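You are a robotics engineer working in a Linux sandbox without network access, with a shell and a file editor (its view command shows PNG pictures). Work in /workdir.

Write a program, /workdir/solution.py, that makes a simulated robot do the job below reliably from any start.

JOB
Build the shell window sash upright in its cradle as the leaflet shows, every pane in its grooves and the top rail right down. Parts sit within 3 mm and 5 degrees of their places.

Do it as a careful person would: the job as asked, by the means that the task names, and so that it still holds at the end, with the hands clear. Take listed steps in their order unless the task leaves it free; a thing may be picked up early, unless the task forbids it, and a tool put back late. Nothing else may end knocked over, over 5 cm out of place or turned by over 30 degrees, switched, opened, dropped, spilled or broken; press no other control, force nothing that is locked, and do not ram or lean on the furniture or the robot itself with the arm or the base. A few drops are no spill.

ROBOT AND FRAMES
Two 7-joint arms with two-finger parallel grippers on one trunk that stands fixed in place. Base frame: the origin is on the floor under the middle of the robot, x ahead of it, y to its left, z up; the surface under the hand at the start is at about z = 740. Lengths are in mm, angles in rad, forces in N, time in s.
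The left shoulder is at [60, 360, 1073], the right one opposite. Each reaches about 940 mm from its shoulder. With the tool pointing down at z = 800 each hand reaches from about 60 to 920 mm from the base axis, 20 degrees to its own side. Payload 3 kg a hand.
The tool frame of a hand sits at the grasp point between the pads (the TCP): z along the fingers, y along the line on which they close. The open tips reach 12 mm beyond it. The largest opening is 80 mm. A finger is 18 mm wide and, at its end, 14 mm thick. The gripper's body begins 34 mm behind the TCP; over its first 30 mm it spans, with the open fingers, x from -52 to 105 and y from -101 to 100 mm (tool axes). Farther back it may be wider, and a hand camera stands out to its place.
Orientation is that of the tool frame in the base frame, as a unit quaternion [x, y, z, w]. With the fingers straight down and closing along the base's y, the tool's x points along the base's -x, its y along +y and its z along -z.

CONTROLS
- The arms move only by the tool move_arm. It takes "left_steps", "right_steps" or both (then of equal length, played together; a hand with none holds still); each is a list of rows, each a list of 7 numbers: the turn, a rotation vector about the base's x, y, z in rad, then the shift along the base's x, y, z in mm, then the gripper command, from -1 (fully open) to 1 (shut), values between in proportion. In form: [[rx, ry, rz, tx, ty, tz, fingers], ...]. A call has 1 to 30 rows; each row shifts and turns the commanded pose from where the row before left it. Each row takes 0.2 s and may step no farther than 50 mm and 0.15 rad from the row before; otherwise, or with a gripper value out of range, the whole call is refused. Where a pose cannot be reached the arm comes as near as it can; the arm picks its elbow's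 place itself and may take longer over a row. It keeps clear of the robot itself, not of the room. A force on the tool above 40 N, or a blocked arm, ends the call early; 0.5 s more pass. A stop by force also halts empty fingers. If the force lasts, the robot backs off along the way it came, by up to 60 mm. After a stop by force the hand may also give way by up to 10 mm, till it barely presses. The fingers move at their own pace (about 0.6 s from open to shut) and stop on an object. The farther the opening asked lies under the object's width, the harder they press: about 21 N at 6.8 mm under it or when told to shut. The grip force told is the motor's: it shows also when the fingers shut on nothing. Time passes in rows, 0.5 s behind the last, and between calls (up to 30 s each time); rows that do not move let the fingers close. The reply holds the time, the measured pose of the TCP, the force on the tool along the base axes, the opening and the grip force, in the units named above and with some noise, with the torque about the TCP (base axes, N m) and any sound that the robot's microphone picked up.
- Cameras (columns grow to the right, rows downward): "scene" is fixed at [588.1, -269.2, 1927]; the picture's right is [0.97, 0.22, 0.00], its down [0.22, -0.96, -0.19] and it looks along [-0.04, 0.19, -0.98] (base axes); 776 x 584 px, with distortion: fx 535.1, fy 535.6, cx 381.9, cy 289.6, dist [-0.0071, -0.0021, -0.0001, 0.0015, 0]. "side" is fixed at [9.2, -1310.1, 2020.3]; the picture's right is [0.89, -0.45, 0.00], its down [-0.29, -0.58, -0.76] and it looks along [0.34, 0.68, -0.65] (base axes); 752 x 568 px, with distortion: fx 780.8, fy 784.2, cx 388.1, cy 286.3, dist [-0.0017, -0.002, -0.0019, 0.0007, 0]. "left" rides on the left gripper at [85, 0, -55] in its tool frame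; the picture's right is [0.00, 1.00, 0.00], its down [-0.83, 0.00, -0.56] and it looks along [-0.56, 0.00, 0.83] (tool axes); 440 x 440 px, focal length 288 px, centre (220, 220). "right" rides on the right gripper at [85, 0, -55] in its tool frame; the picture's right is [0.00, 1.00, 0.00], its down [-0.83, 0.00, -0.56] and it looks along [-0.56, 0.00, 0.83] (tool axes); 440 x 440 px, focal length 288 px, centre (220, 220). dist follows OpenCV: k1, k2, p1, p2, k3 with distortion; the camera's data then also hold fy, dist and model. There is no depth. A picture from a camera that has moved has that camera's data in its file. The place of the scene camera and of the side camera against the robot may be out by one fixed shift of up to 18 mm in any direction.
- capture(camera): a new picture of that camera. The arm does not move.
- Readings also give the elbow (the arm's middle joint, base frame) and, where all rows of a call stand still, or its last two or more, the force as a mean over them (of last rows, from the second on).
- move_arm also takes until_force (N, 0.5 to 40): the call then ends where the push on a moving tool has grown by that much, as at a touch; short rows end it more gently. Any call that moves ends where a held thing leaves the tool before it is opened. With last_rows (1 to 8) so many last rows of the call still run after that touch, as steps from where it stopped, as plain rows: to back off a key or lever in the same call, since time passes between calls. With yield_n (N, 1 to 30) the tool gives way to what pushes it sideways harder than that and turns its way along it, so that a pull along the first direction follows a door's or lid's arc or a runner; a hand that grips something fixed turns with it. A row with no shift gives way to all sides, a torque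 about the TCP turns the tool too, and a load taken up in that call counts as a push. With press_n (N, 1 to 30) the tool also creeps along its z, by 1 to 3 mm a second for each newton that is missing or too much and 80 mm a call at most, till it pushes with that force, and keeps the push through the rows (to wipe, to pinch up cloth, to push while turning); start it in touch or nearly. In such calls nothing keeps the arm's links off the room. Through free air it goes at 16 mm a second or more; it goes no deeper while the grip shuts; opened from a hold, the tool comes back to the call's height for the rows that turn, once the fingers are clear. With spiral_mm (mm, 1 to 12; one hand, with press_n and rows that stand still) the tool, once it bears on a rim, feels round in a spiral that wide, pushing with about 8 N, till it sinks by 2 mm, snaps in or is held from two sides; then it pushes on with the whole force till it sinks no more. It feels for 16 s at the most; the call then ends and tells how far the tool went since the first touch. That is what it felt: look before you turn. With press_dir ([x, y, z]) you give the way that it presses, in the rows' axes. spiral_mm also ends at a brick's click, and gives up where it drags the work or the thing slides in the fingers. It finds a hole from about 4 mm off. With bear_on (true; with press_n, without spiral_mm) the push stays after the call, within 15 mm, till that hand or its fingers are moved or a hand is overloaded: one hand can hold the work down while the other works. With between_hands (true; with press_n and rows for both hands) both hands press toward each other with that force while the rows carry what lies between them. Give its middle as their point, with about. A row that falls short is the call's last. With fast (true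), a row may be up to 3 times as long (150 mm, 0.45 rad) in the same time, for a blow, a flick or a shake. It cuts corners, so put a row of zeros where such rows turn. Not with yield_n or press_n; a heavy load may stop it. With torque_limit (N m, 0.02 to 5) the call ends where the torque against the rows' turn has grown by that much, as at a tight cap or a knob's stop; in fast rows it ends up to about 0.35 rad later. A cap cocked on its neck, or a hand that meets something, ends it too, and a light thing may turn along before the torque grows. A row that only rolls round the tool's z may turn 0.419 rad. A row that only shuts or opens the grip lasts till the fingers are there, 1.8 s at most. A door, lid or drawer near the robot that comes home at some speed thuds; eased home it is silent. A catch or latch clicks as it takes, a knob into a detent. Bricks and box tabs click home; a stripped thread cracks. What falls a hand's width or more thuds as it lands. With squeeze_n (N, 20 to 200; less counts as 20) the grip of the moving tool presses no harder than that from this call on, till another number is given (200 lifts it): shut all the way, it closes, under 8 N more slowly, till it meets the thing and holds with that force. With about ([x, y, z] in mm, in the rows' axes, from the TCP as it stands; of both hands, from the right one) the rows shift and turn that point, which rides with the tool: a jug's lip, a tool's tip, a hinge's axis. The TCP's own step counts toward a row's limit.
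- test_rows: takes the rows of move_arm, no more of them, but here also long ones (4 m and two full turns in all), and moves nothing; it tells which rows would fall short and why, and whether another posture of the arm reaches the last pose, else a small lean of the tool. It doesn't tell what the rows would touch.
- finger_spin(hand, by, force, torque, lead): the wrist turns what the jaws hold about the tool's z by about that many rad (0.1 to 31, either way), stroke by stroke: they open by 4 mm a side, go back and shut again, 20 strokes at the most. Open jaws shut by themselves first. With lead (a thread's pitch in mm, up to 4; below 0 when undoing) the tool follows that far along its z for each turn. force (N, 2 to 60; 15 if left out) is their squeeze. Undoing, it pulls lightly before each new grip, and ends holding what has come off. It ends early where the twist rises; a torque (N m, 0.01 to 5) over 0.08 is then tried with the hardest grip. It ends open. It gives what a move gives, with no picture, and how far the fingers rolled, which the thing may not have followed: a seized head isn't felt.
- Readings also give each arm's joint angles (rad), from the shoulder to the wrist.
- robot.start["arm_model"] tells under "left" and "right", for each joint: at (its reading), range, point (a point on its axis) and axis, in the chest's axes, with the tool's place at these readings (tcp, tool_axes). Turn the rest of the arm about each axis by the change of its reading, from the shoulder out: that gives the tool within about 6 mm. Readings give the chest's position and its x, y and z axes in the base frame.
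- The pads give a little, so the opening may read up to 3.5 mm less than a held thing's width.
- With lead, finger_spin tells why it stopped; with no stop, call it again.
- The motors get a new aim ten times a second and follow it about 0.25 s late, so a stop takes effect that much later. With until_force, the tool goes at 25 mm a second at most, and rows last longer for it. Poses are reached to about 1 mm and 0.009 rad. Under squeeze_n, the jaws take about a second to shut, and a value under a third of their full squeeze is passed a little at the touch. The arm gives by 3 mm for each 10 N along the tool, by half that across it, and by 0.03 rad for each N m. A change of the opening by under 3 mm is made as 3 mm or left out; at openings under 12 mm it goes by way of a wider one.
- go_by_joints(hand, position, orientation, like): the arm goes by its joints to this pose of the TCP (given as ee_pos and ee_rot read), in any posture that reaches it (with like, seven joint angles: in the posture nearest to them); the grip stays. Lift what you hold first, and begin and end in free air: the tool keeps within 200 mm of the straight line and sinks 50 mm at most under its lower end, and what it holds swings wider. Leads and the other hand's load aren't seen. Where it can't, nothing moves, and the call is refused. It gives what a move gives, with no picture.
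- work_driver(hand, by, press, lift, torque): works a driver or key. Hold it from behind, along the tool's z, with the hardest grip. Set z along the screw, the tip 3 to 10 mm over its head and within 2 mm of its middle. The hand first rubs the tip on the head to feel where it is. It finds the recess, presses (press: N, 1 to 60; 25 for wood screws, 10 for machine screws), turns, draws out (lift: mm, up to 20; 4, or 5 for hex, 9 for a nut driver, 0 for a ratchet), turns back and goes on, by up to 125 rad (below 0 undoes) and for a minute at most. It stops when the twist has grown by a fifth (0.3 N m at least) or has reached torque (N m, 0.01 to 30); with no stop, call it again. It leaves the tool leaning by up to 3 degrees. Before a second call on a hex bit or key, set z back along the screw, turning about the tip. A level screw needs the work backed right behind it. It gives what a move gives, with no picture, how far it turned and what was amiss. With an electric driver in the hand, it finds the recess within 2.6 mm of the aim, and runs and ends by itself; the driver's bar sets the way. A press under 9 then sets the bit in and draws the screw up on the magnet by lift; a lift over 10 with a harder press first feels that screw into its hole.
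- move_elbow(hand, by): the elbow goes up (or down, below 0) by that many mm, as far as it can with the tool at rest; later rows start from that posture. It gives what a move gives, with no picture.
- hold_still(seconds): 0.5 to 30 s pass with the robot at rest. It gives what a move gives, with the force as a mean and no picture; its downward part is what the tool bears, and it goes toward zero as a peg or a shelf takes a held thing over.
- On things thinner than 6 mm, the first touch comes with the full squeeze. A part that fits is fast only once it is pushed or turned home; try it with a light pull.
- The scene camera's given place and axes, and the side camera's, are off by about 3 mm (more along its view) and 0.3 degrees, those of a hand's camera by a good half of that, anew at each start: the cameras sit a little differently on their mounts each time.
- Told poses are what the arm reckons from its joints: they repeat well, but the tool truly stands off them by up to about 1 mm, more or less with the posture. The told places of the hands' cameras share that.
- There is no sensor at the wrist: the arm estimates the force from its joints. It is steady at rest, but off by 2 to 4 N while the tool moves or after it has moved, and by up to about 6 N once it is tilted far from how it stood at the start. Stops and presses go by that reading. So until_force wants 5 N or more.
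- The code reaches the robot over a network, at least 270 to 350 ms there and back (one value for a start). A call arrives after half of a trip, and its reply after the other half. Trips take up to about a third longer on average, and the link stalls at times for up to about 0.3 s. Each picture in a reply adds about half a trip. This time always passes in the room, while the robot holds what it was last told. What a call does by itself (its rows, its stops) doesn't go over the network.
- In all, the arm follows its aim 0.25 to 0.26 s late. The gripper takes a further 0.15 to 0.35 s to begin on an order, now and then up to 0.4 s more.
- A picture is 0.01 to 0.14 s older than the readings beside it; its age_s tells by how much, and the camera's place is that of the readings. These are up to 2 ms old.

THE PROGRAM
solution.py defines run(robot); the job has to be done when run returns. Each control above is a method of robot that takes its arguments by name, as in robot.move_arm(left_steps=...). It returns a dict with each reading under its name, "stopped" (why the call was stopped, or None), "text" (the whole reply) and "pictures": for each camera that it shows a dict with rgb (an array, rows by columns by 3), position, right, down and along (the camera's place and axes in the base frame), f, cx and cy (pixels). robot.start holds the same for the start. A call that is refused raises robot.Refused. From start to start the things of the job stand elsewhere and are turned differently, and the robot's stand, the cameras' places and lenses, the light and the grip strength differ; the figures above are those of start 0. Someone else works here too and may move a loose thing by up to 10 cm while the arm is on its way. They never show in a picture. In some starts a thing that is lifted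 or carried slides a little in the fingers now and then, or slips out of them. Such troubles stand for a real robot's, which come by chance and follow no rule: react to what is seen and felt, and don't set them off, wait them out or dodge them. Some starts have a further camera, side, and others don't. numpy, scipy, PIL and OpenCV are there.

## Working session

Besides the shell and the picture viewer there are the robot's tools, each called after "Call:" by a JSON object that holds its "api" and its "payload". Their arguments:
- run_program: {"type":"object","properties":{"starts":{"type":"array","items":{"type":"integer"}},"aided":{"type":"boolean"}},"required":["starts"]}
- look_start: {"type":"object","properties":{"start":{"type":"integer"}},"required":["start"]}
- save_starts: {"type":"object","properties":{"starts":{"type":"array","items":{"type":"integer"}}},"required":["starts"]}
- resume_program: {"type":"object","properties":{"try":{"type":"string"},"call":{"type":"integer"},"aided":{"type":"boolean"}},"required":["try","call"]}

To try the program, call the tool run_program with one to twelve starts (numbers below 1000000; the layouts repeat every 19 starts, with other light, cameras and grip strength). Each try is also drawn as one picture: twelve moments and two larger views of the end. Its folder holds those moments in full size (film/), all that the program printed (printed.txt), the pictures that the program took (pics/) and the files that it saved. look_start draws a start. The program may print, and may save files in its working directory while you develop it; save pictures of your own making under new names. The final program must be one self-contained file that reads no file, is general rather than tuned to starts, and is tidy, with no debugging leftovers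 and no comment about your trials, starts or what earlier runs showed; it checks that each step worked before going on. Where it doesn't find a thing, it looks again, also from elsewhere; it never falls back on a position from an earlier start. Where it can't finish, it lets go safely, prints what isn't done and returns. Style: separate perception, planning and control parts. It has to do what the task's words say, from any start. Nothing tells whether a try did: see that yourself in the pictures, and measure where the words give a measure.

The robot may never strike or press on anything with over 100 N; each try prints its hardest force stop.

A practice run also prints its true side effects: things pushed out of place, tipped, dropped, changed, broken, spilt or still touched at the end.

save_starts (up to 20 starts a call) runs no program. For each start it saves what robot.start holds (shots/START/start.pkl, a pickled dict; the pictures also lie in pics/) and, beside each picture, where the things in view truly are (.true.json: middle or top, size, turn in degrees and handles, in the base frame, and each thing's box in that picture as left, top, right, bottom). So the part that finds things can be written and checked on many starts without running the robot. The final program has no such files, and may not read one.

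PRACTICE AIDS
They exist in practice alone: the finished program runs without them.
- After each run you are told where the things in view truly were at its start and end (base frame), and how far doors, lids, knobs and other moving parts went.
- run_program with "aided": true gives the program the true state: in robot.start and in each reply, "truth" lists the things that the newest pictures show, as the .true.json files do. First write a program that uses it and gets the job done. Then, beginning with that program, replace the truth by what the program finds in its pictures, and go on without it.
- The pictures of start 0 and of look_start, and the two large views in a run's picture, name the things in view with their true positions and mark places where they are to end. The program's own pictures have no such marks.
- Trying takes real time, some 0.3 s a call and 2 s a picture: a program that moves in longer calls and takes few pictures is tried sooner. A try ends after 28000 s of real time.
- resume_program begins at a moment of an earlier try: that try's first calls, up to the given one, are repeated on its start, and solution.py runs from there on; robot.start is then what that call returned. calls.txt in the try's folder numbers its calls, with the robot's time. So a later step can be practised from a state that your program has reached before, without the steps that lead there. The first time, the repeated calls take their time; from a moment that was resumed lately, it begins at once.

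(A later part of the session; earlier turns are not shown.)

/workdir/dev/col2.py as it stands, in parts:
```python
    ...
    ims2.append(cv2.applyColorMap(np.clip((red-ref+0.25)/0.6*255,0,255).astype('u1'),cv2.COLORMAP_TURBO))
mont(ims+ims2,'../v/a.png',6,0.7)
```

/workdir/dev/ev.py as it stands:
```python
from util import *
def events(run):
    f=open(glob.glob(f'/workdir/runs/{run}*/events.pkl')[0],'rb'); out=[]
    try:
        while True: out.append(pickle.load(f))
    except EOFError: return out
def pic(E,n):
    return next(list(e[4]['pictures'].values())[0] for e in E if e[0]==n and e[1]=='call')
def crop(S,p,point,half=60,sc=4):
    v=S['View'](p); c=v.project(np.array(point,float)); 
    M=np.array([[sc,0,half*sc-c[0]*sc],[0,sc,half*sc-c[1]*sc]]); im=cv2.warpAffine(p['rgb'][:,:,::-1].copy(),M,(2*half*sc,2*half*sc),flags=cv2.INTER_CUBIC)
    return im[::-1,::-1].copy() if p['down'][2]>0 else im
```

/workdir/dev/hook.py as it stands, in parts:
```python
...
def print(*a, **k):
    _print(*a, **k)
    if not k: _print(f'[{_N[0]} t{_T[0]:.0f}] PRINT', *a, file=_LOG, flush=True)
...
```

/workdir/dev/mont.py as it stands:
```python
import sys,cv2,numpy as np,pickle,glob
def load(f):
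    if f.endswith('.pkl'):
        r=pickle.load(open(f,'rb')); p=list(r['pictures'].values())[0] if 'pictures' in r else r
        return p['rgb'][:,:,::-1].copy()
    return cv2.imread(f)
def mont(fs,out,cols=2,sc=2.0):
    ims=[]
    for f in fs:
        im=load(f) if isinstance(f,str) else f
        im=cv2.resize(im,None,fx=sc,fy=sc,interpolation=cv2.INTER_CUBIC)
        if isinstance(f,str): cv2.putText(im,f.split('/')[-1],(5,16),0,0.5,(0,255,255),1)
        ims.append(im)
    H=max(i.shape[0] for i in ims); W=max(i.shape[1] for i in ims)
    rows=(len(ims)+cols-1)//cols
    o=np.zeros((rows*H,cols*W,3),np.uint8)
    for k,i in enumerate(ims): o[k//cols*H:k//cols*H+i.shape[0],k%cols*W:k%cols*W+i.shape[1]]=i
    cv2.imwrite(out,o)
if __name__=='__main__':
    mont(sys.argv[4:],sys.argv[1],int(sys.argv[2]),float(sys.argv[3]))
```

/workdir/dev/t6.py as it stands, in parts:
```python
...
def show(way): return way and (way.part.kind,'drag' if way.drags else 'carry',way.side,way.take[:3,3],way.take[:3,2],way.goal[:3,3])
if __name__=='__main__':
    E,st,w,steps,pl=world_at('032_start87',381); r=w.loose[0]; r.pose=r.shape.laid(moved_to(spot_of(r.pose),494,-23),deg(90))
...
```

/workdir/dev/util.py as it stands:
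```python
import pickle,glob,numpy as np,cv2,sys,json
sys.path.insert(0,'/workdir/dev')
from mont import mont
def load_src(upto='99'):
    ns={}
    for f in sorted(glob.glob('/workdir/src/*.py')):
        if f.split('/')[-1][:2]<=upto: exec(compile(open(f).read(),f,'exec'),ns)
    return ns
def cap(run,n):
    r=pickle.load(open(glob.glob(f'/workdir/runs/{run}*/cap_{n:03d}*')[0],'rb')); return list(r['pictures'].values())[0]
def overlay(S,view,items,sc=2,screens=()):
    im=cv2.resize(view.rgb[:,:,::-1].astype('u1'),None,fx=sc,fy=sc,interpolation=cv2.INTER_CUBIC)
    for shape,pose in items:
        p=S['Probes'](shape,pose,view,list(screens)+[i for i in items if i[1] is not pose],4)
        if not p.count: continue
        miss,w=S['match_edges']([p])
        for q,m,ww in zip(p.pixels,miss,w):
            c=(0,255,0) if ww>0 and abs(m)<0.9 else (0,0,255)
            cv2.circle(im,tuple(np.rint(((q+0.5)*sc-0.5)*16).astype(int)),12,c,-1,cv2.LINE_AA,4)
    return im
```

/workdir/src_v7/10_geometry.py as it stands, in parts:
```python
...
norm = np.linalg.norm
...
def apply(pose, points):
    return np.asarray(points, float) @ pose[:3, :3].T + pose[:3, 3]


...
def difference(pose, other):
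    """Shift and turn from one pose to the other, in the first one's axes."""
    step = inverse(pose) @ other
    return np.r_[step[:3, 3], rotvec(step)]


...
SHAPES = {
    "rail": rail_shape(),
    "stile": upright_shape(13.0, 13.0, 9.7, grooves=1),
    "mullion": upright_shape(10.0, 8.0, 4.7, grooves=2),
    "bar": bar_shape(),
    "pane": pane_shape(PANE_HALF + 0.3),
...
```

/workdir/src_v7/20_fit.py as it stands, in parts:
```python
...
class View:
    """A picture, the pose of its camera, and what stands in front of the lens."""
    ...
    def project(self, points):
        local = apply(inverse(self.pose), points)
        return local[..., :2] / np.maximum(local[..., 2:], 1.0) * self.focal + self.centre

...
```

View /workdir/v/a.png

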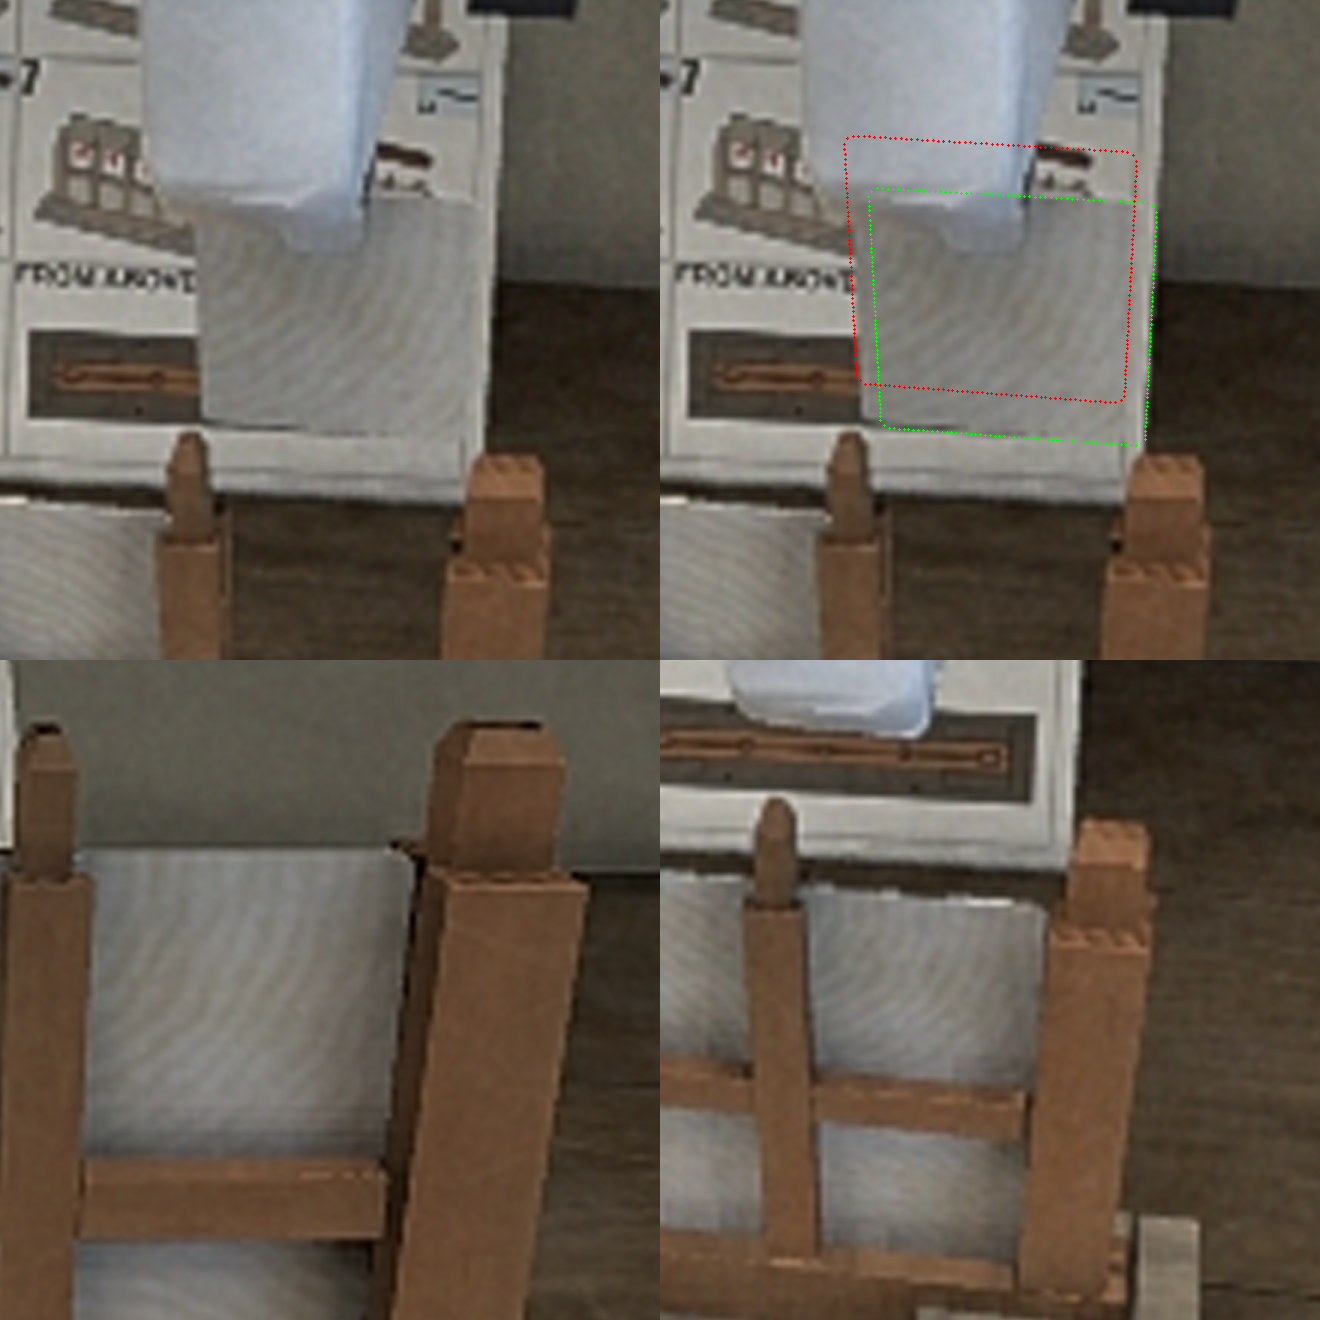

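```bash
cd /workdir && sed -n '95,348p' src/10_geometry.py
```

```text
def ring(points):
    return chain(list(points) + [points[0]])


def rectangle(xs, ys, z):
    return ring([(xs[0], ys[0], z), (xs[1], ys[0], z), (xs[1], ys[1], z), (xs[0], ys[1], z)])


def mirrored(things, axes):
    """The point lists together with their mirror images along the named axes."""
    things = [np.array(thing, float) for thing in things]
    for name in axes:
        flip = np.array([-1.0 if name == axis else 1.0 for axis in "xyz"])
        things += [thing * flip for thing in things]
    return things


def box_edges(xs, ys, zs):
    posts = [((x, y, zs[0]), (x, y, zs[1])) for x in xs for y in ys]
    return rectangle(xs, ys, zs[0]) + rectangle(xs, ys, zs[1]) + posts


class Shape:
    """A thing as convex solids (its bulk) and line segments (its visible edges)."""

    def __init__(self, solids, edges=(), spacing=1.2):
        self.solids = [np.array(solid, float) for solid in solids]
        self.planes = [np.unique(ConvexHull(solid).equations.round(6), axis=0) for solid in self.solids]
        self.corners = np.vstack(self.solids)
        self.low, self.high = self.corners.min(0), self.corners.max(0)
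        points, tangents = [np.zeros((0, 3))], [np.zeros((0, 3))]
        for start, end in np.array(edges, float):
            length = norm(end - start)
            count = max(1, int(length / spacing))
            points.append(start + np.outer((np.arange(count) + 0.5) / count, end - start))
            tangents.append(np.tile((end - start) / length, (count, 1)))
        self.points, self.tangents = np.vstack(points), np.vstack(tangents)

    @classmethod
    def joined(cls, members):
        """One shape made of several (shape, pose)."""
        whole = cls([apply(pose, solid) for shape, pose in members for solid in shape.solids])
        whole.points = np.vstack([apply(pose, shape.points) for shape, pose in members])
        whole.tangents = np.vstack([shape.tangents @ pose[:3, :3].T for shape, pose in members])
        return whole

    def skin(self):
        """Points spread over the surface, finer on a small thing than on a large one."""
        spacing = np.clip(np.sort(self.high - self.low)[1] / 20, 4.0, 12.0)
        points = []
        for solid in self.solids:
            for a, b, c in solid[ConvexHull(solid).simplices]:
                for u in np.linspace(0, 1, int(max(norm(b - a), norm(c - a)) / spacing * 1.5) + 2):
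                    count = int(u * norm(c - b) / spacing * 1.5) + 2
                    points.append(np.linspace(a + u * (b - a), a + u * (c - a), count))
        points = np.vstack([self.corners] + points)
        return points[np.unique(np.floor(points / spacing), axis=0, return_index=True)[1]]

    def laid(self, floor, roll):
        """The shape's pose when it is rolled about its x and set on a floor frame."""
        return floor @ shift(z=-apply(turn(x=roll), self.corners)[:, 2].min()) @ turn(x=roll)

    def distance(self, points):
        """About how far points, given in the shape's frame, lie outside it."""
        return np.min([(p[:, :3] @ points.T + p[:, 3:]).max(0) for p in self.planes], axis=0)

    def hides(self, eye, points):
        """Which of the points lie behind the shape as seen from the eye."""
        hidden = np.zeros(len(points), bool)
        rays = points - eye
        for planes in self.planes:
            height = planes[:, :3] @ eye + planes[:, 3] + 0.08
            slope = rays @ planes[:, :3].T
            slope[np.abs(slope) < 1e-9] = 1e-9
            meet = -height / slope
            enter = np.where(slope < 0, meet, 0).max(1)
            leave = np.where(slope > 0, meet, 1).min(1)
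            hidden |= np.maximum(enter, 0) < np.minimum(leave, 1)
        return hidden


# A wooden part's frame: x along it, y across its grooves, z out of a grooved face.
RAIL_HALF = (176.0, 13.0, 14.0)
UPRIGHT_HALF = 93.5
SHOULDER = 66.4
PANE_HALF = 33.0
SLOTS = (-157.0, -76.0, 0.0, 76.0, 157.0)


def rail_shape(mullion=76.0, stile=157.0, short=4.7, long=9.7, across=6.1, mouth=2.55):
    x, y, z = RAIL_HALF
    stops = [short, mullion - short, mullion + short, stile - long, stile + long, x]
    edges = [((0, y, z), (x, y, z)), ((x, y, 0), (x, y, z)), ((x, mouth, z), (x, y, z))]
    edges += [((a, mouth, z), (b, mouth, z)) for a, b in zip(stops[::2], stops[1::2])]
    edges += [((a, across, z), (b, across, z)) for a, b in zip([0] + stops[1:-1:2], stops[::2])]
    edges += [((a, mouth, z), (a, across, z)) for a in stops[:-1]]
    return Shape([box(x, y, z)], mirrored(edges, "xyz"), 1.5)


def upright_shape(y, z, tenon_z, grooves, tenon_y=6.05, taper=6.0, lead=2.4, groove=1.6, flare=3.7):
    neck, tip_y, tip_z = UPRIGHT_HALF - taper, tenon_y - lead, tenon_z - lead
    edges = chain([(0, y, z), (SHOULDER, y, z), (SHOULDER, y, 0)])
    edges += chain([(SHOULDER, tenon_y, tenon_z), (neck, tenon_y, tenon_z), (UPRIGHT_HALF, tip_y, tip_z)])
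    edges += chain([(UPRIGHT_HALF, 0, tip_z), (UPRIGHT_HALF, tip_y, tip_z), (UPRIGHT_HALF, tip_y, 0)])
    grooved = chain([(0, groove, z), (SHOULDER - 7, groove, z), (SHOULDER, flare, z), (SHOULDER, y, z)])
    plain = [((SHOULDER, 0, -z), (SHOULDER, y, -z))]
    faces = mirrored(grooved, "xyz") if grooves == 2 else mirrored(grooved + plain, "xy")
    core = np.vstack([box(neck, tenon_y, tenon_z), box(UPRIGHT_HALF, tip_y, tip_z)])
    return Shape([box(SHOULDER, y, z), core], mirrored(edges, "xyz") + faces)


def bar_shape(x=29.7, y=10.0, z=7.0, mouth=2.6):
    edges = chain([(0, y, z), (x, y, z), (x, y, 0)]) + chain([(0, mouth, z), (x, mouth, z), (x, y, z)])
    return Shape([box(x, y, z), box(32.6, 1.0, 3.5)], mirrored(edges, "xyz"), 0.9)


def pane_shape(half, y=0.0, clip=1.6):
    """A pane's frame: x and z along its edges, y out of its face.  Only from close by does it show two outlines."""
    outline = np.array([(0, y, half), (half - clip, y, half), (half, y, half - clip), (half, y, 0)])
    return Shape([np.vstack(mirrored([outline + (0, 0.05, 0)], "xyz"))], mirrored(chain(outline), "xyz" if y else "xz"))


def cradle_shape(x=198.5, y=42.5, floor=15.0, top=35.0, stop=176.6, cheek=115.4, gap=13.3, outer=30.0, lead=3.0):
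    """The cradle's frame: on the table under its middle, x along it."""
    edges = chain([(0, y, floor), (x, y, floor), (x, 0, floor)]) + chain([(0, y, 0), (x, y, 0), (x, 0, 0)])
    edges += [((x, y, 0), (x, y, floor))]
    edges += chain([(x, 0, top), (x, outer, top), (stop + lead, outer, top), (stop + lead, 0, top)])
    edges += rectangle((cheek, stop), (gap + lead, outer), top)
    edges += chain([(x, outer, top), (x, outer, floor), (cheek, outer, floor), (cheek, outer, top)])
    edges += chain([(cheek, outer, floor), (cheek, gap, floor), (cheek, gap, top - 5), (stop, gap, top - 5)])
    cheeks = np.vstack([corners((cheek, stop), (gap, outer), (floor, top - 5)),
                        corners((cheek, stop), (gap + lead, outer), (top,))])
    ends = np.vstack([corners((stop, x), (-outer, outer), (floor, top - 5)),
                      corners((stop + lead, x), (-outer, outer), (top,))])
    solids = [corners((-x, x), (-y, y), (0, floor))] + mirrored([cheeks], "xy") + mirrored([ends], "x")
    return Shape(solids, mirrored(edges, "xy"), 1.5)


def rack_shape(x=91.0, y=106.5, top=22.3):
    """The rack's frame: on the table under its middle, x along its slots."""
    spans = (-x, x), (-y, y), (0, top)
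    return Shape([corners(*spans)], box_edges(*spans), 2.0)


def leaflet_shape(y=210.0, foot=195.0, lean=149.0, low=9.0, top=268.0):
    """The leaflet's frame: on the table under the middle of its lower edge, x away from the robot."""
    board = [(0, -y, low), (0, y, low), (lean, y, top), (lean, -y, top)]
    solids = [np.vstack([board, np.add(board, (4, 0, -2))]), corners((0, foot), (-y, y), (0, 4))]
    return Shape(solids, ring(board), 4.0)


SHAPES = {
    "rail": rail_shape(),
    "stile": upright_shape(13.0, 13.0, 9.7, grooves=1),
    "mullion": upright_shape(10.0, 8.0, 4.7, grooves=2),
    "bar": bar_shape(),
    "pane": pane_shape(PANE_HALF + 0.3),
    "cradle": cradle_shape(),
    "rack": rack_shape(),
    "leaflet": leaflet_shape(),
    "margin": Shape([corners((-900, -600), (-380, 330), (0, 50))]),
}
TABLE_END = Shape([box(0.01, 0.01, 0.01)], [((-110, 0, 0), (110, 0, 0))], 3.0)
PANE_CLOSE_UP = pane_shape(PANE_HALF - 0.2, 0.6)
PANE_IN_GLARE = pane_shape(PANE_HALF + 1.3)  # a bright thing looks larger than it is
RACK_SLOTS = [shift(x, y, 6.0 + PANE_HALF) for x in (-44, 44) for y in (-84, -28, 28, 84)]


class Thing:
    """A part or a fixture, where it is believed to be."""

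    def __init__(self, kind, pose):
        self.kind, self.shape, self.pose = kind, SHAPES[kind], pose

    @property
    def centre(self):
        return self.pose[:3, 3]

    @property
    def top(self):
        return apply(self.pose, self.shape.corners)[:, 2].max()

    @property
    def floor(self):
        """The frame that a lying part rests on: under its middle, x along it, y level."""
        frame = moved_to(spot_of(self.pose) @ turn(y=-np.arcsin(self.pose[2, 0])), *self.centre)
        return frame @ shift(z=apply(inverse(frame) @ self.pose, self.shape.corners)[:, 2].min())

    @property
    def flat(self):
        """The nearest pose in which the part lies flat on the table."""
        return self.shape.laid(spot_of(self.pose), np.round(roll_of(self.pose) / deg(90)) * deg(90))

    @property
    def lies_flat(self):
        return np.abs(apply(self.pose, self.shape.corners) - apply(self.flat, self.shape.corners)).max() < 2.5

    @property
    def on_its_side(self):
        return abs(self.flat[2, 2]) < 0.5

    @property
    def racked(self):
        """Whether it is a pane that stands upright, as it only does in a slot."""
        return self.kind == "pane" and abs(self.pose[2, 1]) < 0.1

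    @property
    def fallen(self):
        return self.kind == "pane" and not self.racked

    @property
    def perched(self):
        """Whether it is a pane that lies level on top of something."""
        return self.kind == "pane" and abs(self.pose[2, 1]) > 0.997 and self.centre[2] > TABLE + 10


def facing_out(pane):
    """A fallen pane's pose with its z toward the edge to take it by: the highest, or else the leftmost."""
    return max((pane @ turn(y=deg(by)) for by in (0, 90, 180, 270)), key=lambda pose: pose[2, 2] + 0.3 * pose[1, 2])


def screens_of(things, but=None):
    return [(thing.shape, thing.pose) for thing in things if thing is not but]


def finger_solids(opening):
    """Both fingers in the tool frame, a little oversized."""
    inner = opening / 2
    tip = np.vstack([corners((-9.5, 9.5), (inner, inner + 14), (-5.5, 10)),
                     corners((-7.5, 7.5), (inner, inner + 14), (12.2,))])
    stem = np.vstack([corners((-10, 10), (inner + 6, inner + 14), (-5,)),
                      corners((-11, 11), (inner + 12, inner + 27), (-16, -36))])
    root = corners((-11, 11), (inner, inner + 27), (-21, -36))
    return mirrored([tip, stem, root], "y")


@functools.lru_cache(maxsize=None)
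def fingers_shape(opening):
    return Shape(finger_solids(opening))


@functools.lru_cache(maxsize=None)
def hand_shape(opening):
    """The gripper with its fingers, its camera and the wrist behind it, in the tool frame."""
    body = np.vstack([corners((-22, 22), (-101, 101), (-34,)), corners((-33, 33), (-103, 103), (-90, -100))])
    plug = corners((-53, -27), (-17, 17), (-76, -37))
    camera = [(x, y, z) for x, z in ((73, -61), (97, -45), (113, -66), (88, -81)) for y in (-15, 15)]
    bracket = [(x, y, z) for x, z in ((85, -64), (90, -78), (30, -97), (30, -84)) for y in (-12, 12)]
    flange = corners((-35, 35), (-92, 102), (-100, -152))
    return Shape(finger_solids(opening) + [body, plug, camera, bracket, flange, column(54, (-100, -292))])
```

```bash
cd /workdir/dev && ls -d ../runs/*/events.pkl | wc -l && nproc && cat > hp.py <<'E'
"""Collect held-pane pictures."""
from ev import *
import os
out=[]
for f in sorted(glob.glob('/workdir/runs/0[123]*/events.pkl')):
    run=f.split('/')[-2]
    if int(run[:3])<17: continue
    try: E=events(run)
    except Exception as e: print(run,e); continue
    caps={e[0]:e for e in E if e[1]=='call' and e[2]=='capture'}
    calls={e[0]:e for e in E if e[1]=='call'}
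    state=None; seen=set()
    for e in E:
        if e[1]=='state': state=e[2]
        if e[1]=='fit' and e[2]=='fit_held' and e[3]=='pane' and e[0] not in seen and e[0]-1 in caps and e[0] in caps:
            seen.add(e[0]); fs=[x for x in E if x[1]=='fit' and x[0]==e[0] and x[2]=='fit_held']
            o,w=caps[e[0]-1],caps[e[0]]
            out.append(dict(run=run,n=e[0],state=state,guess=e[4],fits=[(x[5],x[7]) for x in fs],vpose=e[6][0],oside=o[3]['camera'],out=list(o[4]['pictures'].values())[0],own=list(w[4]['pictures'].values())[0],read={k:v for k,v in w[4].items() if k not in('pictures','text','truth')},prev={k:v for k,v in calls[max(k for k in calls if k<e[0] and calls[k][2]!='capture')][4].items() if k not in('pictures','text','truth')}))
pickle.dump(out,open('held.pkl','wb')); print(len(out))
E
time python hp.py
```

```text
55
2
286
real	0m7.296s
user	0m1.619s
sys	0m2.923s
```

```bash
cd /workdir/dev && cat > hp2.py <<'E'
from util import *
S=load_src(); globals().update(S)
D=pickle.load(open('held.pkl','rb'))
rows=[]
for i,d in enumerate(D):
    f=d['fits']; near=f[0]; others=f[2:]
    best=max([near]+others,key=lambda x:x[1]*(1.2 if x is near else 1))
    dv=difference(d['guess'],best[0]); dist=norm(d['vpose'][:3,3]-d['guess'][:3,3])
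    rows.append((i,d['run'],d['n'],near[1],best[1],dv[0],dv[2],np.degrees(dv[4]),dist))
R=np.array([r[3:] for r in rows])
print(np.percentile(R[:,0],[0,2,5,10,25,50,75,100]).round(2), np.percentile(R[:,5],[0,25,50,75,90,100]))
for r in rows:
    if r[4]<0.72 or abs(r[5])>2 or abs(r[6])>2 or abs(r[7])>2: print(r[:3],np.round(r[3:],2))
E
python hp2.py
```

```text
[0.42 0.59 0.69 0.74 0.8  0.86 0.91 1.  ] [286.67699987 301.27344513 304.21363082 306.36489867 312.59218265
 417.17721463]
(0, '021_start7', 262) [  0.55   0.55   1.47  -2.51  -0.37 346.85]
(1, '021_start7', 265) [  0.63   0.63   1.47  -2.9   -0.38 346.81]
(2, '022_start1', 421) [ 9.100e-01  9.100e-01 -2.190e+00  4.200e-01 -2.800e-01  3.042e+02]
(3, '022_start1', 435) [ 6.7000e-01  6.7000e-01 -1.0000e+00  3.0000e-01  4.7000e-01  3.0331e+02]
(27, '024_start68', 437) [ 7.9000e-01  7.9000e-01 -3.9100e+00 -2.4300e+00 -3.0000e-02  4.0985e+02]
(36, '024_start70', 156) [ 7.5000e-01  7.5000e-01 -2.2300e+00 -3.7000e-01  3.0000e-02  3.0065e+02]
(37, '024_start70', 170) [ 8.3000e-01  8.3000e-01 -2.1000e+00  7.0000e-02 -2.9000e-01  3.0167e+02]
(40, '024_start70', 299) [ 8.7000e-01  8.7000e-01 -2.1500e+00  5.9000e-01 -3.0000e-02  3.0497e+02]
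(45, '024_start71', 203) [ 6.9000e-01  6.9000e-01 -2.1500e+00 -2.1000e-01  8.8000e-01  2.9927e+02]
(50, '024_start71', 357) [ 7.1000e-01  7.1000e-01 -2.0900e+00 -3.9000e-01  1.3000e-01  3.1046e+02]
(51, '024_start71', 371) [ 5.8000e-01  7.6000e-01  1.3500e+00 -1.6040e+01 -2.0000e-01  4.1625e+02]
(55, '024_start72', 206) [ 7.2000e-01  7.2000e-01  7.3000e-01 -1.9000e-01 -8.0000e-02  3.0072e+02]
(57, '024_start72', 305) [  0.72   0.72   0.32  -0.51   0.43 305.5 ]
(59, '024_start72', 334) [ 6.0000e-01  6.0000e-01  2.8000e-01  3.5000e-01 -2.0000e-02  3.0462e+02]
(60, '024_start73', 156) [ 8.2000e-01  8.2000e-01 -2.0100e+00 -1.9000e+00 -1.9000e-01  3.0044e+02]
(73, '024_start74', 293) [ 7.6000e-01  7.6000e-01  2.0800e+00  2.0000e-02 -8.0000e-02  3.0639e+02]
(75, '024_start74', 321) [ 8.7000e-01  8.7000e-01  2.2100e+00 -7.8000e-01  2.4000e-01  3.1354e+02]
(87, '024_start83', 223) [ 6.0000e-01  6.0000e-01  2.0000e-02 -1.7700e+00  8.0000e-02  2.9992e+02]
(96, '032_start87', 219) [ 7.7000e-01  9.3000e-01 -9.0000e-02 -3.3100e+00  7.2000e-01  3.9584e+02]
(100, '032_start87', 360) [  0.58   0.85  -5.12  -0.91   1.17 412.29]
(101, '032_start87', 365) [  0.46   0.94   8.12   0.76  -4.76 411.66]
(116, '032_start89', 292) [  0.74   0.74  -2.01   0.35   0.54 305.81]
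(131, '032_start91', 328) [ 8.7000e-01  8.7000e-01  2.3000e+00  1.4800e+00 -1.0000e-02  3.0864e+02]
(132, '032_start91', 343) [ 8.6000e-01  8.6000e-01  2.1300e+00 -5.4000e-01 -1.9000e-01  3.1582e+02]
(133, '032_start91', 357) [ 7.200e-01  7.200e-01  2.120e+00 -6.800e-01  1.000e-01  3.161e+02]
(137, '032_start92', 217) [ 6.8000e-01  6.8000e-01 -3.0000e-02 -1.1100e+00  3.3000e-01  3.0253e+02]
(148, '032_start93', 332) [ 9.8000e-01  9.8000e-01  4.2000e-01 -2.1000e+00 -8.0000e-02  3.1579e+02]
(156, '032_start94', 356) [ 6.8000e-01  6.8000e-01 -5.0000e-02 -8.9000e-01  3.0000e-02  3.0906e+02]
(162, '032_start95', 310) [ 7.1000e-01  7.1000e-01 -9.2000e-01 -2.9000e-01 -1.6000e-01  3.0511e+02]
(163, '032_start95', 324) [ 6.8000e-01  6.8000e-01 -4.4000e-01 -2.2000e-01  8.0000e-02  3.0467e+02]
(175, '032_start97', 213) [ 8.1000e-01  8.1000e-01 -2.0500e+00 -7.7000e-01  1.0000e-02  3.0051e+02]
(178, '032_start97', 336) [ 8.8000e-01  8.8000e-01 -2.0400e+00  1.5000e-01  1.2000e-01  3.0518e+02]
(179, '032_start97', 362) [ 8.7000e-01  8.7000e-01 -2.7000e+00  1.6000e-01  6.4000e-01  3.0599e+02]
(187, '032_start98', 334) [  0.86   0.86  -2.08  -0.38  -0.36 303.02]
(190, '037_start100', 170) [ 5.6000e-01  5.6000e-01  1.1000e-01 -6.0000e-01  1.0000e-02  3.0064e+02]
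(199, '037_start101', 201) [ 6.1000e-01  6.1000e-01  7.8000e-01 -1.1700e+00  5.0000e-02  2.9796e+02]
(203, '037_start101', 343) [  0.65   0.65  -0.38  -0.58   0.32 303.54]
(204, '037_start101', 373) [  0.76   0.76   0.95  -3.18   0.98 303.84]
(205, '037_start101', 389) [ 7.1000e-01  7.1000e-01  7.7000e-01 -9.2000e-01 -8.0000e-02  4.0851e+02]
(221, '037_start103', 337) [ 1.000e+00  1.000e+00  2.200e+00 -9.000e-02 -3.000e-02  4.117e+02]
(245, '037_start106', 422) [  0.42   0.7   -5.4  -12.38   0.49 410.76]
(281, '037_start99', 234) [ 8.8000e-01  8.8000e-01 -2.0000e+00 -1.0000e+00  1.0000e-02  3.0211e+02]
(283, '037_start99', 342) [ 8.5000e-01  8.5000e-01 -2.2900e+00  2.1000e-01  4.8000e-01  3.0663e+02]
```

```bash
cd /workdir/dev && cat > hp3.py <<'E'
from util import *
S=load_src(); globals().update(S)
D=pickle.load(open('held.pkl','rb'))
def tile(d,poses,sc=4,half=55,txt=''):
    p=d['out']; v=View(p); v.pose=d['vpose']
    c=v.project(d['guess'][:3,3]-(0,0,5)); M=np.array([[sc,0,half*sc-c[0]*sc],[0,sc,half*sc-c[1]*sc]])
    im=cv2.warpAffine(p['rgb'][:,:,::-1].copy(),M,(2*half*sc,2*half*sc),flags=cv2.INTER_CUBIC)
    for pose,col in poses:
        for q in v.project(apply(pose,SHAPES['pane'].points[::3])): cv2.circle(im,tuple(np.rint(M@np.r_[q,1]).astype(int)),1,col,-1)
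    if p['down'][2]>0 or True: im=im[::-1,::-1].copy()
    cv2.putText(im,txt,(5,20),0,0.6,(0,0,255),2)
    return im
if __name__=='__main__':
    ims=[]
    for i in map(int,sys.argv[1:]):
        d=D[i]; f=d['fits']; near=f[0]; best=max([near]+f[2:],key=lambda x:x[1]*(1.2 if x is near else 1))
        ims.append(tile(d,[(d['guess'],(0,0,255)),(best[0],(0,255,0))],txt=f"{i} {best[1]:.2f} w{d['prev'][('left' if d['oside']=='right' else 'right')+'_grip_width']}"))
    mont(ims,'../v/a.png',4,1)
E
python hp3.py 51 100 101 245 27 96 205 221 0 59 87 190
```

```text
(no output)
```

View /workdir/v/a.png

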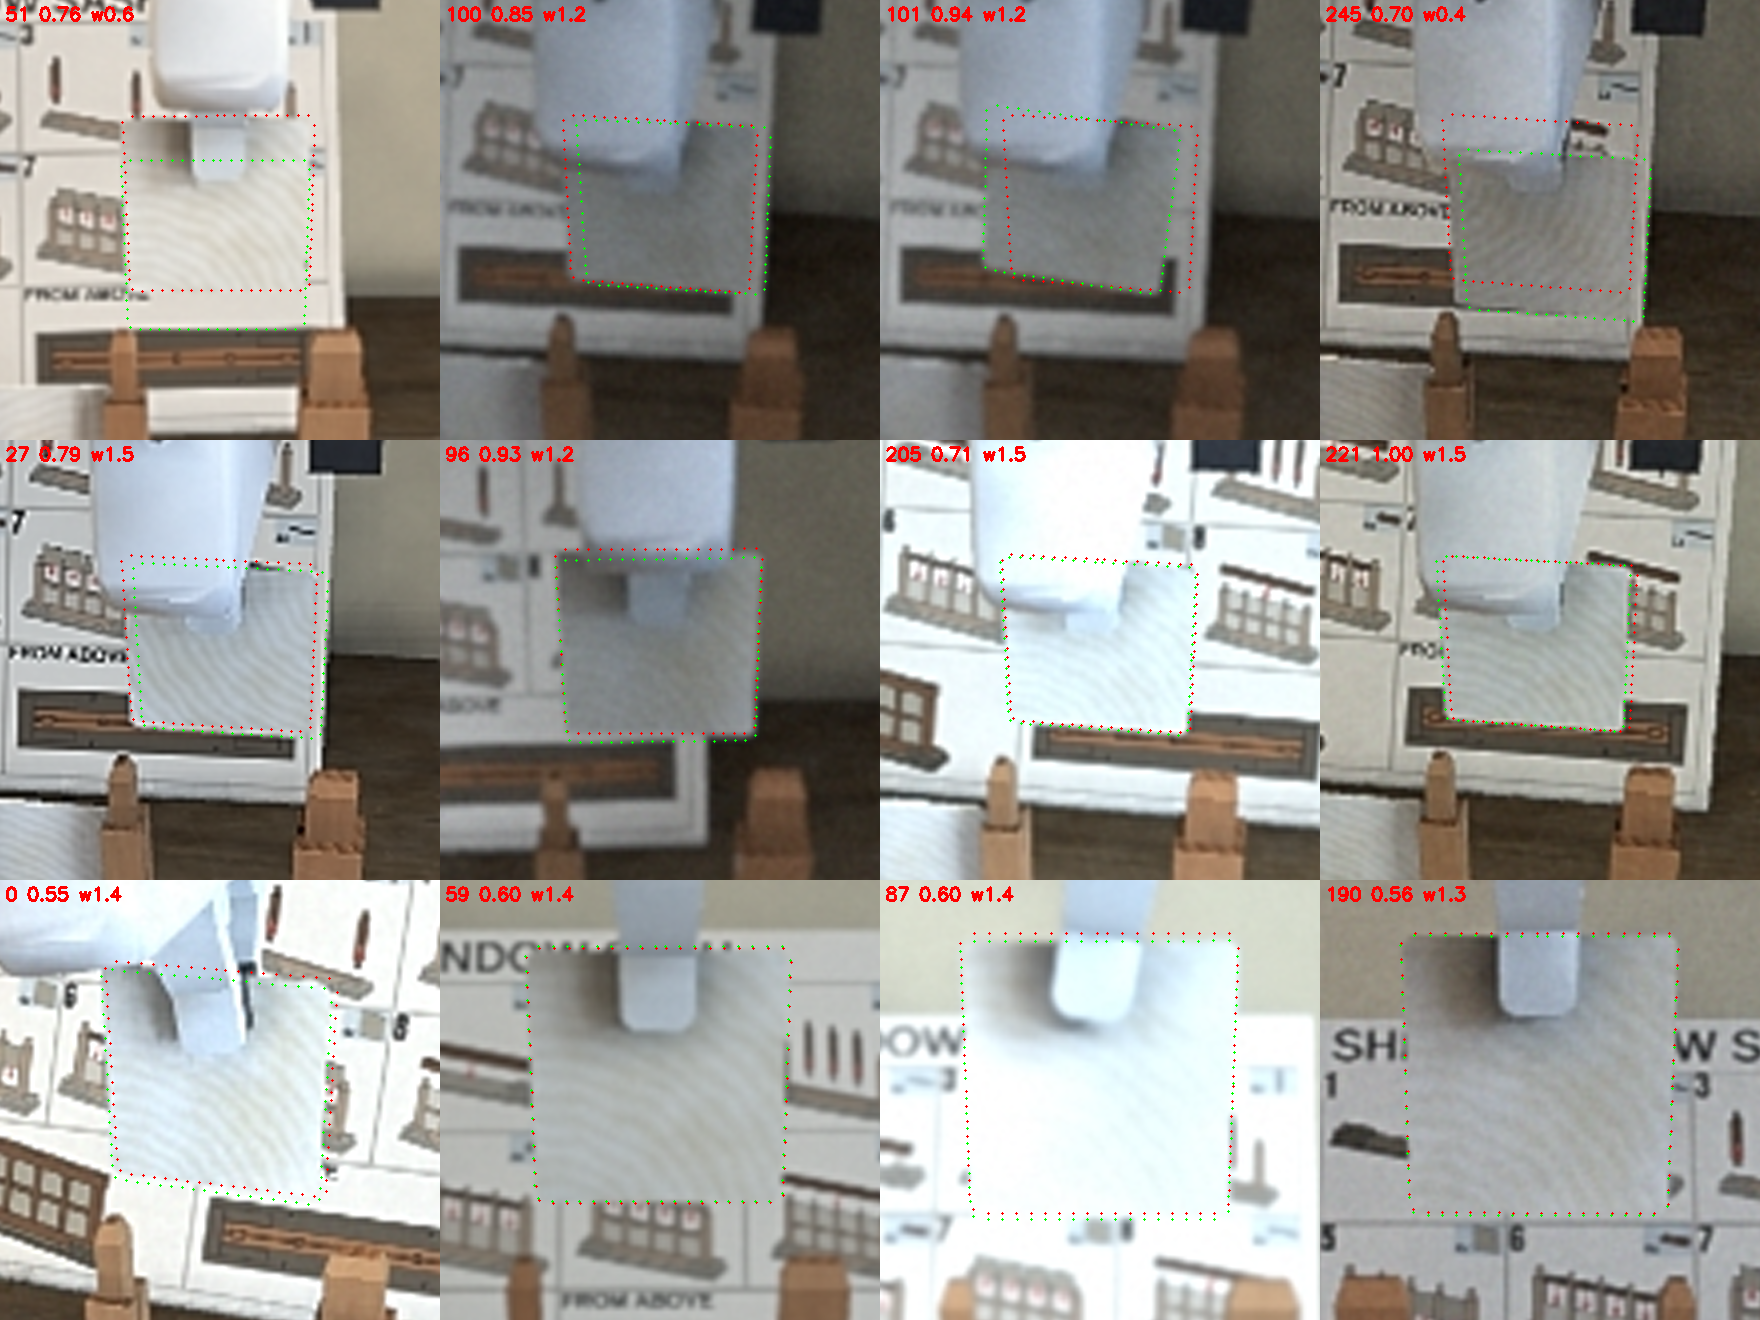

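```bash
cd /workdir/dev && cat ../src/30_arm.py && cat t6.py | head -30
```

```text
# =============================================================================
# Planning: the arms and the room they have
# =============================================================================

SIDES = ("left", "right")
OUTWARD = {"left": 1, "right": -1}


def other_side(side):
    return "left" if side == "right" else "right"


def tool_pose(position, yaw=0.0, tilt=0.0):
    """The tool pointing down, then tilted so that its camera rises, then turned about the vertical."""
    return shift(*position) @ turn(z=yaw) @ turn(y=tilt) @ DOWN


def yaw_of(tool):
    return np.arctan2(-tool[1, 0] - tool[0, 1], tool[1, 1] - tool[0, 0])


class Arm:
    """The kinematics of one arm."""

    MARGIN = 0.1
    BALLS = np.array([70.0] * 4 + [66.0] * 2 + [64.0] * 3 + [50.0] * 2 + [57.0] * 3)
    BASE = Shape([column(120, (-330, 70))])  # about the shoulder, with the room that the robot leaves round it

    def __init__(self, start, side):
        model = start["arm_model"][side]
        chest = np.array(start["chest position"])
        self.at = np.array(model["at"])
        self.low, self.high = np.array(model["range"]).T
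        self.low[3] = 0.5
        self.axes = np.array(model["axis"]) / norm(model["axis"], axis=1, keepdims=True)
        self.points = np.array(model["point"]) + chest
        self.home = shift(*(chest + model["tcp"]))
        self.home[:3, :3] = Rotation.from_matrix(np.array(model["tool_axes"]).T).as_matrix()
        self.twists = np.zeros((7, 4, 4))
        self.twists[:, :3, :3] = np.cross(np.eye(3), self.axes[:, None])
        self.twists[:, :3, 3] = np.cross(self.points, self.axes)
        self.squares = self.twists @ self.twists
        self.outward = OUTWARD[side]
        self.rest = tool_pose((300, 560 * self.outward, 1080))
        self.hub = 480.0, 100.0 * self.outward

    def forward(self, joints):
        """The tool's pose, and each joint's axis and place."""
        angles = (joints - self.at)[:, None, None]
        frames = np.eye(4) + np.sin(angles) * self.twists + (1 - np.cos(angles)) * self.squares
        for k in range(1, 7):
            frames[k] = frames[k - 1] @ frames[k]
        axes = np.einsum("kij,kj->ki", frames[:, :3, :3], self.axes)
        points = np.einsum("kij,kj->ki", frames[:, :3, :3], self.points) + frames[:, :3, 3]
        return frames[6] @ self.home, axes, points

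    def settle(self, joints, target, free, rounds):
        """Turns the free joints as little as may be till the tool is at the target; None if it can't."""
        joints = joints.copy()
        for _ in range(rounds):
            tool, axes, points = self.forward(joints)
            error = np.r_[(target[:3, 3] - tool[:3, 3]) / 1000, rotvec(target[:3, :3] @ tool[:3, :3].T)]
            if norm(error) < 1e-3:
                return joints
            arms = (tool[:3, 3] - points) / 1000
            sweeps = axes[:, [1, 2, 0]] * arms[:, [2, 0, 1]] - axes[:, [2, 0, 1]] * arms[:, [1, 2, 0]]
            slopes = np.hstack([sweeps, axes])[free]
            step = slopes @ np.linalg.solve(slopes.T @ slopes + 1e-5 * np.eye(6), error)
            joints[free] += step * min(1.0, 0.5 / np.abs(step).max())
        return None

    def slack(self, joints):
        """How far the joints are from their nearest stop."""
        return -1.0 if joints is None else np.min(np.minimum(joints - self.low, self.high - joints) - self.MARGIN)

    def posture(self, target):
        """The joints, elbow up, that put the tool at the target; None if it is out of reach."""
        reach = target[:3, 3] - 207 * target[:3, 2] - self.points[0]
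        if norm(reach) > 810:
            return None
        bearing = np.arctan2(reach[1], reach[0])
        guess = np.array([bearing * self.axes[0, 2], 0.2, 0.0, 2.0, 0.0, 0.9, wrap(bearing - yaw_of(target))])
        joints = self.settle(guess, target, [0, 1, 3, 4, 5, 6], 16)
        if joints is not None:
            middle = (self.low[6] + self.high[6]) / 2
            joints[6] = middle + wrap(joints[6] - middle)
        return joints if self.slack(joints) > 0 and joints[5] > -0.1 else None

    def track(self, joints, poses):
        """The joints that the arm takes along the poses; None if it would run into a stop."""
        least, track = min(self.slack(joints) - 0.02, 0.0), []
        for pose in poses:
            previous, joints = joints, self.settle(joints, pose, slice(None), 5)
            if self.slack(joints) < least or np.abs(joints - previous).max() > 0.45:
                return None
            track.append(joints)
        return track

    def passage(self, joints, start, *stops):
        """The joints after going through free air to the first stop and straight on to the others, or None."""
        up, near = moved_to(start, z=max(start[2, 3], stops[0][2, 3] + 40)), raised(stops[0], 15)
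        middles = [up, near], [up, *self.at_hub(up, raised(near, 25)), near]
        for middle, long_way in itertools.product(middles, (False, True)):
            legs = chain([start, *middle, *stops])
            track = self.track(joints, [pose for a, b in legs for pose in line(a, b, long_way=long_way)])
            if track:
                return track[-1]
        return None

    def at_hub(self, *poses):
        """The poses moved to where the arm turns its tool most freely."""
        return [moved_to(pose, *self.hub) for pose in poses]

    def balls(self, joints):
        """The middles of the balls that hold the arm from its shoulder to its wrist."""
        _, axes, points = self.forward(joints)
        forearm = [(-365, 0), (-295, 0), (-220, 0), (-150, 50), (-75, 80), (0, 88), (0, 40), (0, -10)]
        return np.vstack([np.linspace(points[0], points[2], 4), points[3] + np.outer((-55, 55), axes[3]),
                          points[4] - self.outward * np.array(forearm) @ axes[4:6]])


class Room:
    """What a hand has to keep clear of: things, the wall, the table as far as its left end, and the other arm,
    given as (arm, joints)."""

    FAR = 40.0

    def __init__(self, things, wall, end, other=None):
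        self.clouds = [apply(thing.pose, thing.shape.skin) for thing in things]
        self.wall, self.end, self.other_balls = wall, end, None
        if other:
            arm, joints = other
            self.clouds += [apply(arm.forward(joints)[0], hand_shape(80).skin), arm.BASE.skin + arm.points[0]]
            self.other_balls = arm.balls(joints)
        self.lows = np.array([cloud.min(0) for cloud in self.clouds])
        self.highs = np.array([cloud.max(0) for cloud in self.clouds])

    def tall(self):
        points = np.vstack(self.clouds)
        return cKDTree(np.vstack([points[points[:, 2] > TABLE + 40], (0, 0, 0)]))

    def gap(self, shape, pose, table=True):
        """The room left round a shape.  The table counts as a little lower than it is."""
        outline = apply(pose, shape.corners)
        low, high = outline.min(0), outline.max(0)
        gap = min(self.FAR, self.wall - high[0], max(low[2] - TABLE + 5, low[1] - self.end) if table else self.FAR)
        near = np.flatnonzero(((self.lows < high + gap) & (self.highs > low - gap)).all(1))
        back = inverse(pose)
        if len(near):
            points = np.vstack([self.clouds[k] for k in near])
            points = points[((points > low - gap) & (points < high + gap)).all(1)]
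            gap = shape.distance(apply(back, points)).min(initial=gap)
        if self.other_balls is not None:
            gap = min(gap, (shape.distance(apply(back, self.other_balls)) - Arm.BALLS).min())
        return gap

    def arm_gap(self, balls):
        gaps = np.minimum(self.tall.query(balls, distance_upper_bound=130)[0], self.wall - balls[:, 0])
        gaps = np.minimum(gaps, np.maximum(balls[:, 2] - TABLE - 40, balls[:, 1] - self.end))
        if self.other_balls is not None:
            gaps = np.minimum(gaps, (norm(balls[:, None] - self.other_balls, axis=2) - Arm.BALLS).min(1))
        return (gaps - Arm.BALLS).min()


def line(start, end, step=40.0, swing=0.13, long_way=False):
    """Poses from the start (left out) to the end; the turn about the vertical may go the long way round."""
    yaw = wrap(yaw_of(end) - yaw_of(start))
    yaw -= 2 * np.pi * np.sign(yaw) * (long_way and abs(yaw) > 0.3)
    lean = rotvec(inverse(start) @ turn(z=-yaw) @ end)
    count = int(max(norm(end[:3, 3] - start[:3, 3]) / step, (abs(yaw) + norm(lean)) / swing)) + 1
    poses = []
    for share in np.arange(1, count + 1) / count:
        poses.append(turn(z=share * yaw) @ start @ turn(*(share * lean)))
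        poses[-1][:3, 3] = start[:3, 3] + share * (end[:3, 3] - start[:3, 3])
    return poses


def routes(arm, start, end, lane):
    """Chains of poses from the start to the end: over the top, along the lane in front of the sash, by the hub,
    and last by way of any point in the air."""
    chains = []
    for rise in (0, 40, 90, 150, 220, 300):
        height = max(start[2, 3], end[2, 3]) + rise
        up, down = moved_to(start, z=height), moved_to(end, z=height)
        near = raised(end, 10)
        chains += [[up, down], [up, moved_to(up, x=lane), moved_to(down, x=lane), down],
                   [up, moved_to(down, x=lane), down], [up, moved_to(up, x=lane), down],
                   [up, moved_to(down, x=lane), moved_to(near, x=lane), near],
                   [up, moved_to(up, x=lane), moved_to(down, x=lane), moved_to(near, x=lane), near],
                   [raised(start, rise), raised(end, rise)], [up, *arm.at_hub(up, down), down],
                   [up, *arm.at_hub(up, down), near], [up, *arm.at_hub(up, raised(end, rise)), near], [up, near]]
    chains.sort(key=lambda middle: sum(norm((b - a)[:3, 3]) + 20 for a, b in chain([start, *middle, end])))
    for point in np.random.default_rng(0).uniform((330, -150, 980), (650, 450, 1250), (15, 3)) * (1, arm.outward, 1):
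        chains += [[raised(start, rise), moved_to(like, *point), raised(end, rise)]
                   for like in (start, end) for rise in (0, 60)]
    return [[start, *middle, end] for middle in chains]


def find_route(arm, joints, start, stops, room, bodies, lane):
    """Poses that take the tool to the first stop, with the arm and the bodies, (shape, pose in the tool), clear
    of the room, and in a posture in which the arm can go straight on to the other stops."""
    def gap(pose):
        return min(room.gap(shape, pose @ place) for shape, place in bodies)

    end, onward = stops[0], [pose for a, b in chain(stops) for pose in line(a, b)]
    tight, arm_gap = [min(gap(pose) - 1.5, 4.0) for pose in (start, end)], room.arm_gap(arm.balls(joints))
    if tight[1] < -1.5:
        return None
    for wide, long_way in itertools.product((18.0, 9.0), (False, True)):
        for points in routes(arm, start, end, lane):
            poses, needs = [], []
            for a, b in chain(points):
                if norm(a - b) > 0.01:
                    leg = line(a, b, long_way=long_way)
                    straight = norm((a - b)[:3, :3]) < 0.01
                    leaving = straight and norm((b - start)[:2, 3]) < 1
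                    arriving = straight and norm((a - end)[1:3, 3]) < 11 or straight and norm((a - end)[:2, 3]) < 1
                    poses += leg + leg[-1:]
                    needs += [tight[0] if leaving else tight[1] if arriving else wide] * (len(leg) + 1)
            if all(gap(pose) >= need for pose, need in zip(poses, needs)):
                track = arm.track(joints, poses + onward)
                least = (min(wide / 2, arm_gap - 2 + 3 * max(0, k - 5)) for k in itertools.count())
                if track is not None and all(room.arm_gap(arm.balls(posture)) > next(least) for posture in track):
                    return poses
    return None
from ev import *
import time
S=load_src(); globals().update(S); np.set_printoptions(precision=1,suppress=True)
def world_at(run,n):
    E=events(run); st=[e[2] for e in E if e[1]=='state' and e[0]==n][0]
    w=World({k:Thing(k,p) for k,p in st['fixtures'].items()},[Thing(*x) for x in st['loose']],end=st['end']); steps=leaflet_steps()
    for s in steps:
        for p in s:
            if p.name in st['built']: w.built[p]=Thing(p.kind,w.goal(p))
    return E,st,w,steps,Planner({h:Arm(E[0][2],h) for h in SIDES})
def show(way): return way and (way.part.kind,'drag' if way.drags else 'carry',way.side,way.take[:3,3],way.take[:3,2],way.goal[:3,3])
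if __name__=='__main__':
    E,st,w,steps,pl=world_at('032_start87',381); r=w.loose[0]; r.pose=r.shape.laid(moved_to(spot_of(r.pose),494,-23),deg(90))
    t=time.time(); print(show(pl.next_way(w,steps[6])),time.time()-t)
    E,st,w,steps,pl=world_at('032_start95',342); pane=[p for p in w.loose if p.kind=='pane'][0]; w.loose.remove(pane)
    for n in (345,352):
        v=View(pic(E,n),st['hands']['left'][0],80.); ps=find_panes([v],1,w.things(),w.end); print(n,[(p.centre,p.pose[:3,1].round(2),s) for p,s in ps.items()])
    w.loose+=list(ps); t=time.time(); print(show(pl.next_way(w,steps[5][-1:])),time.time()-t)
```

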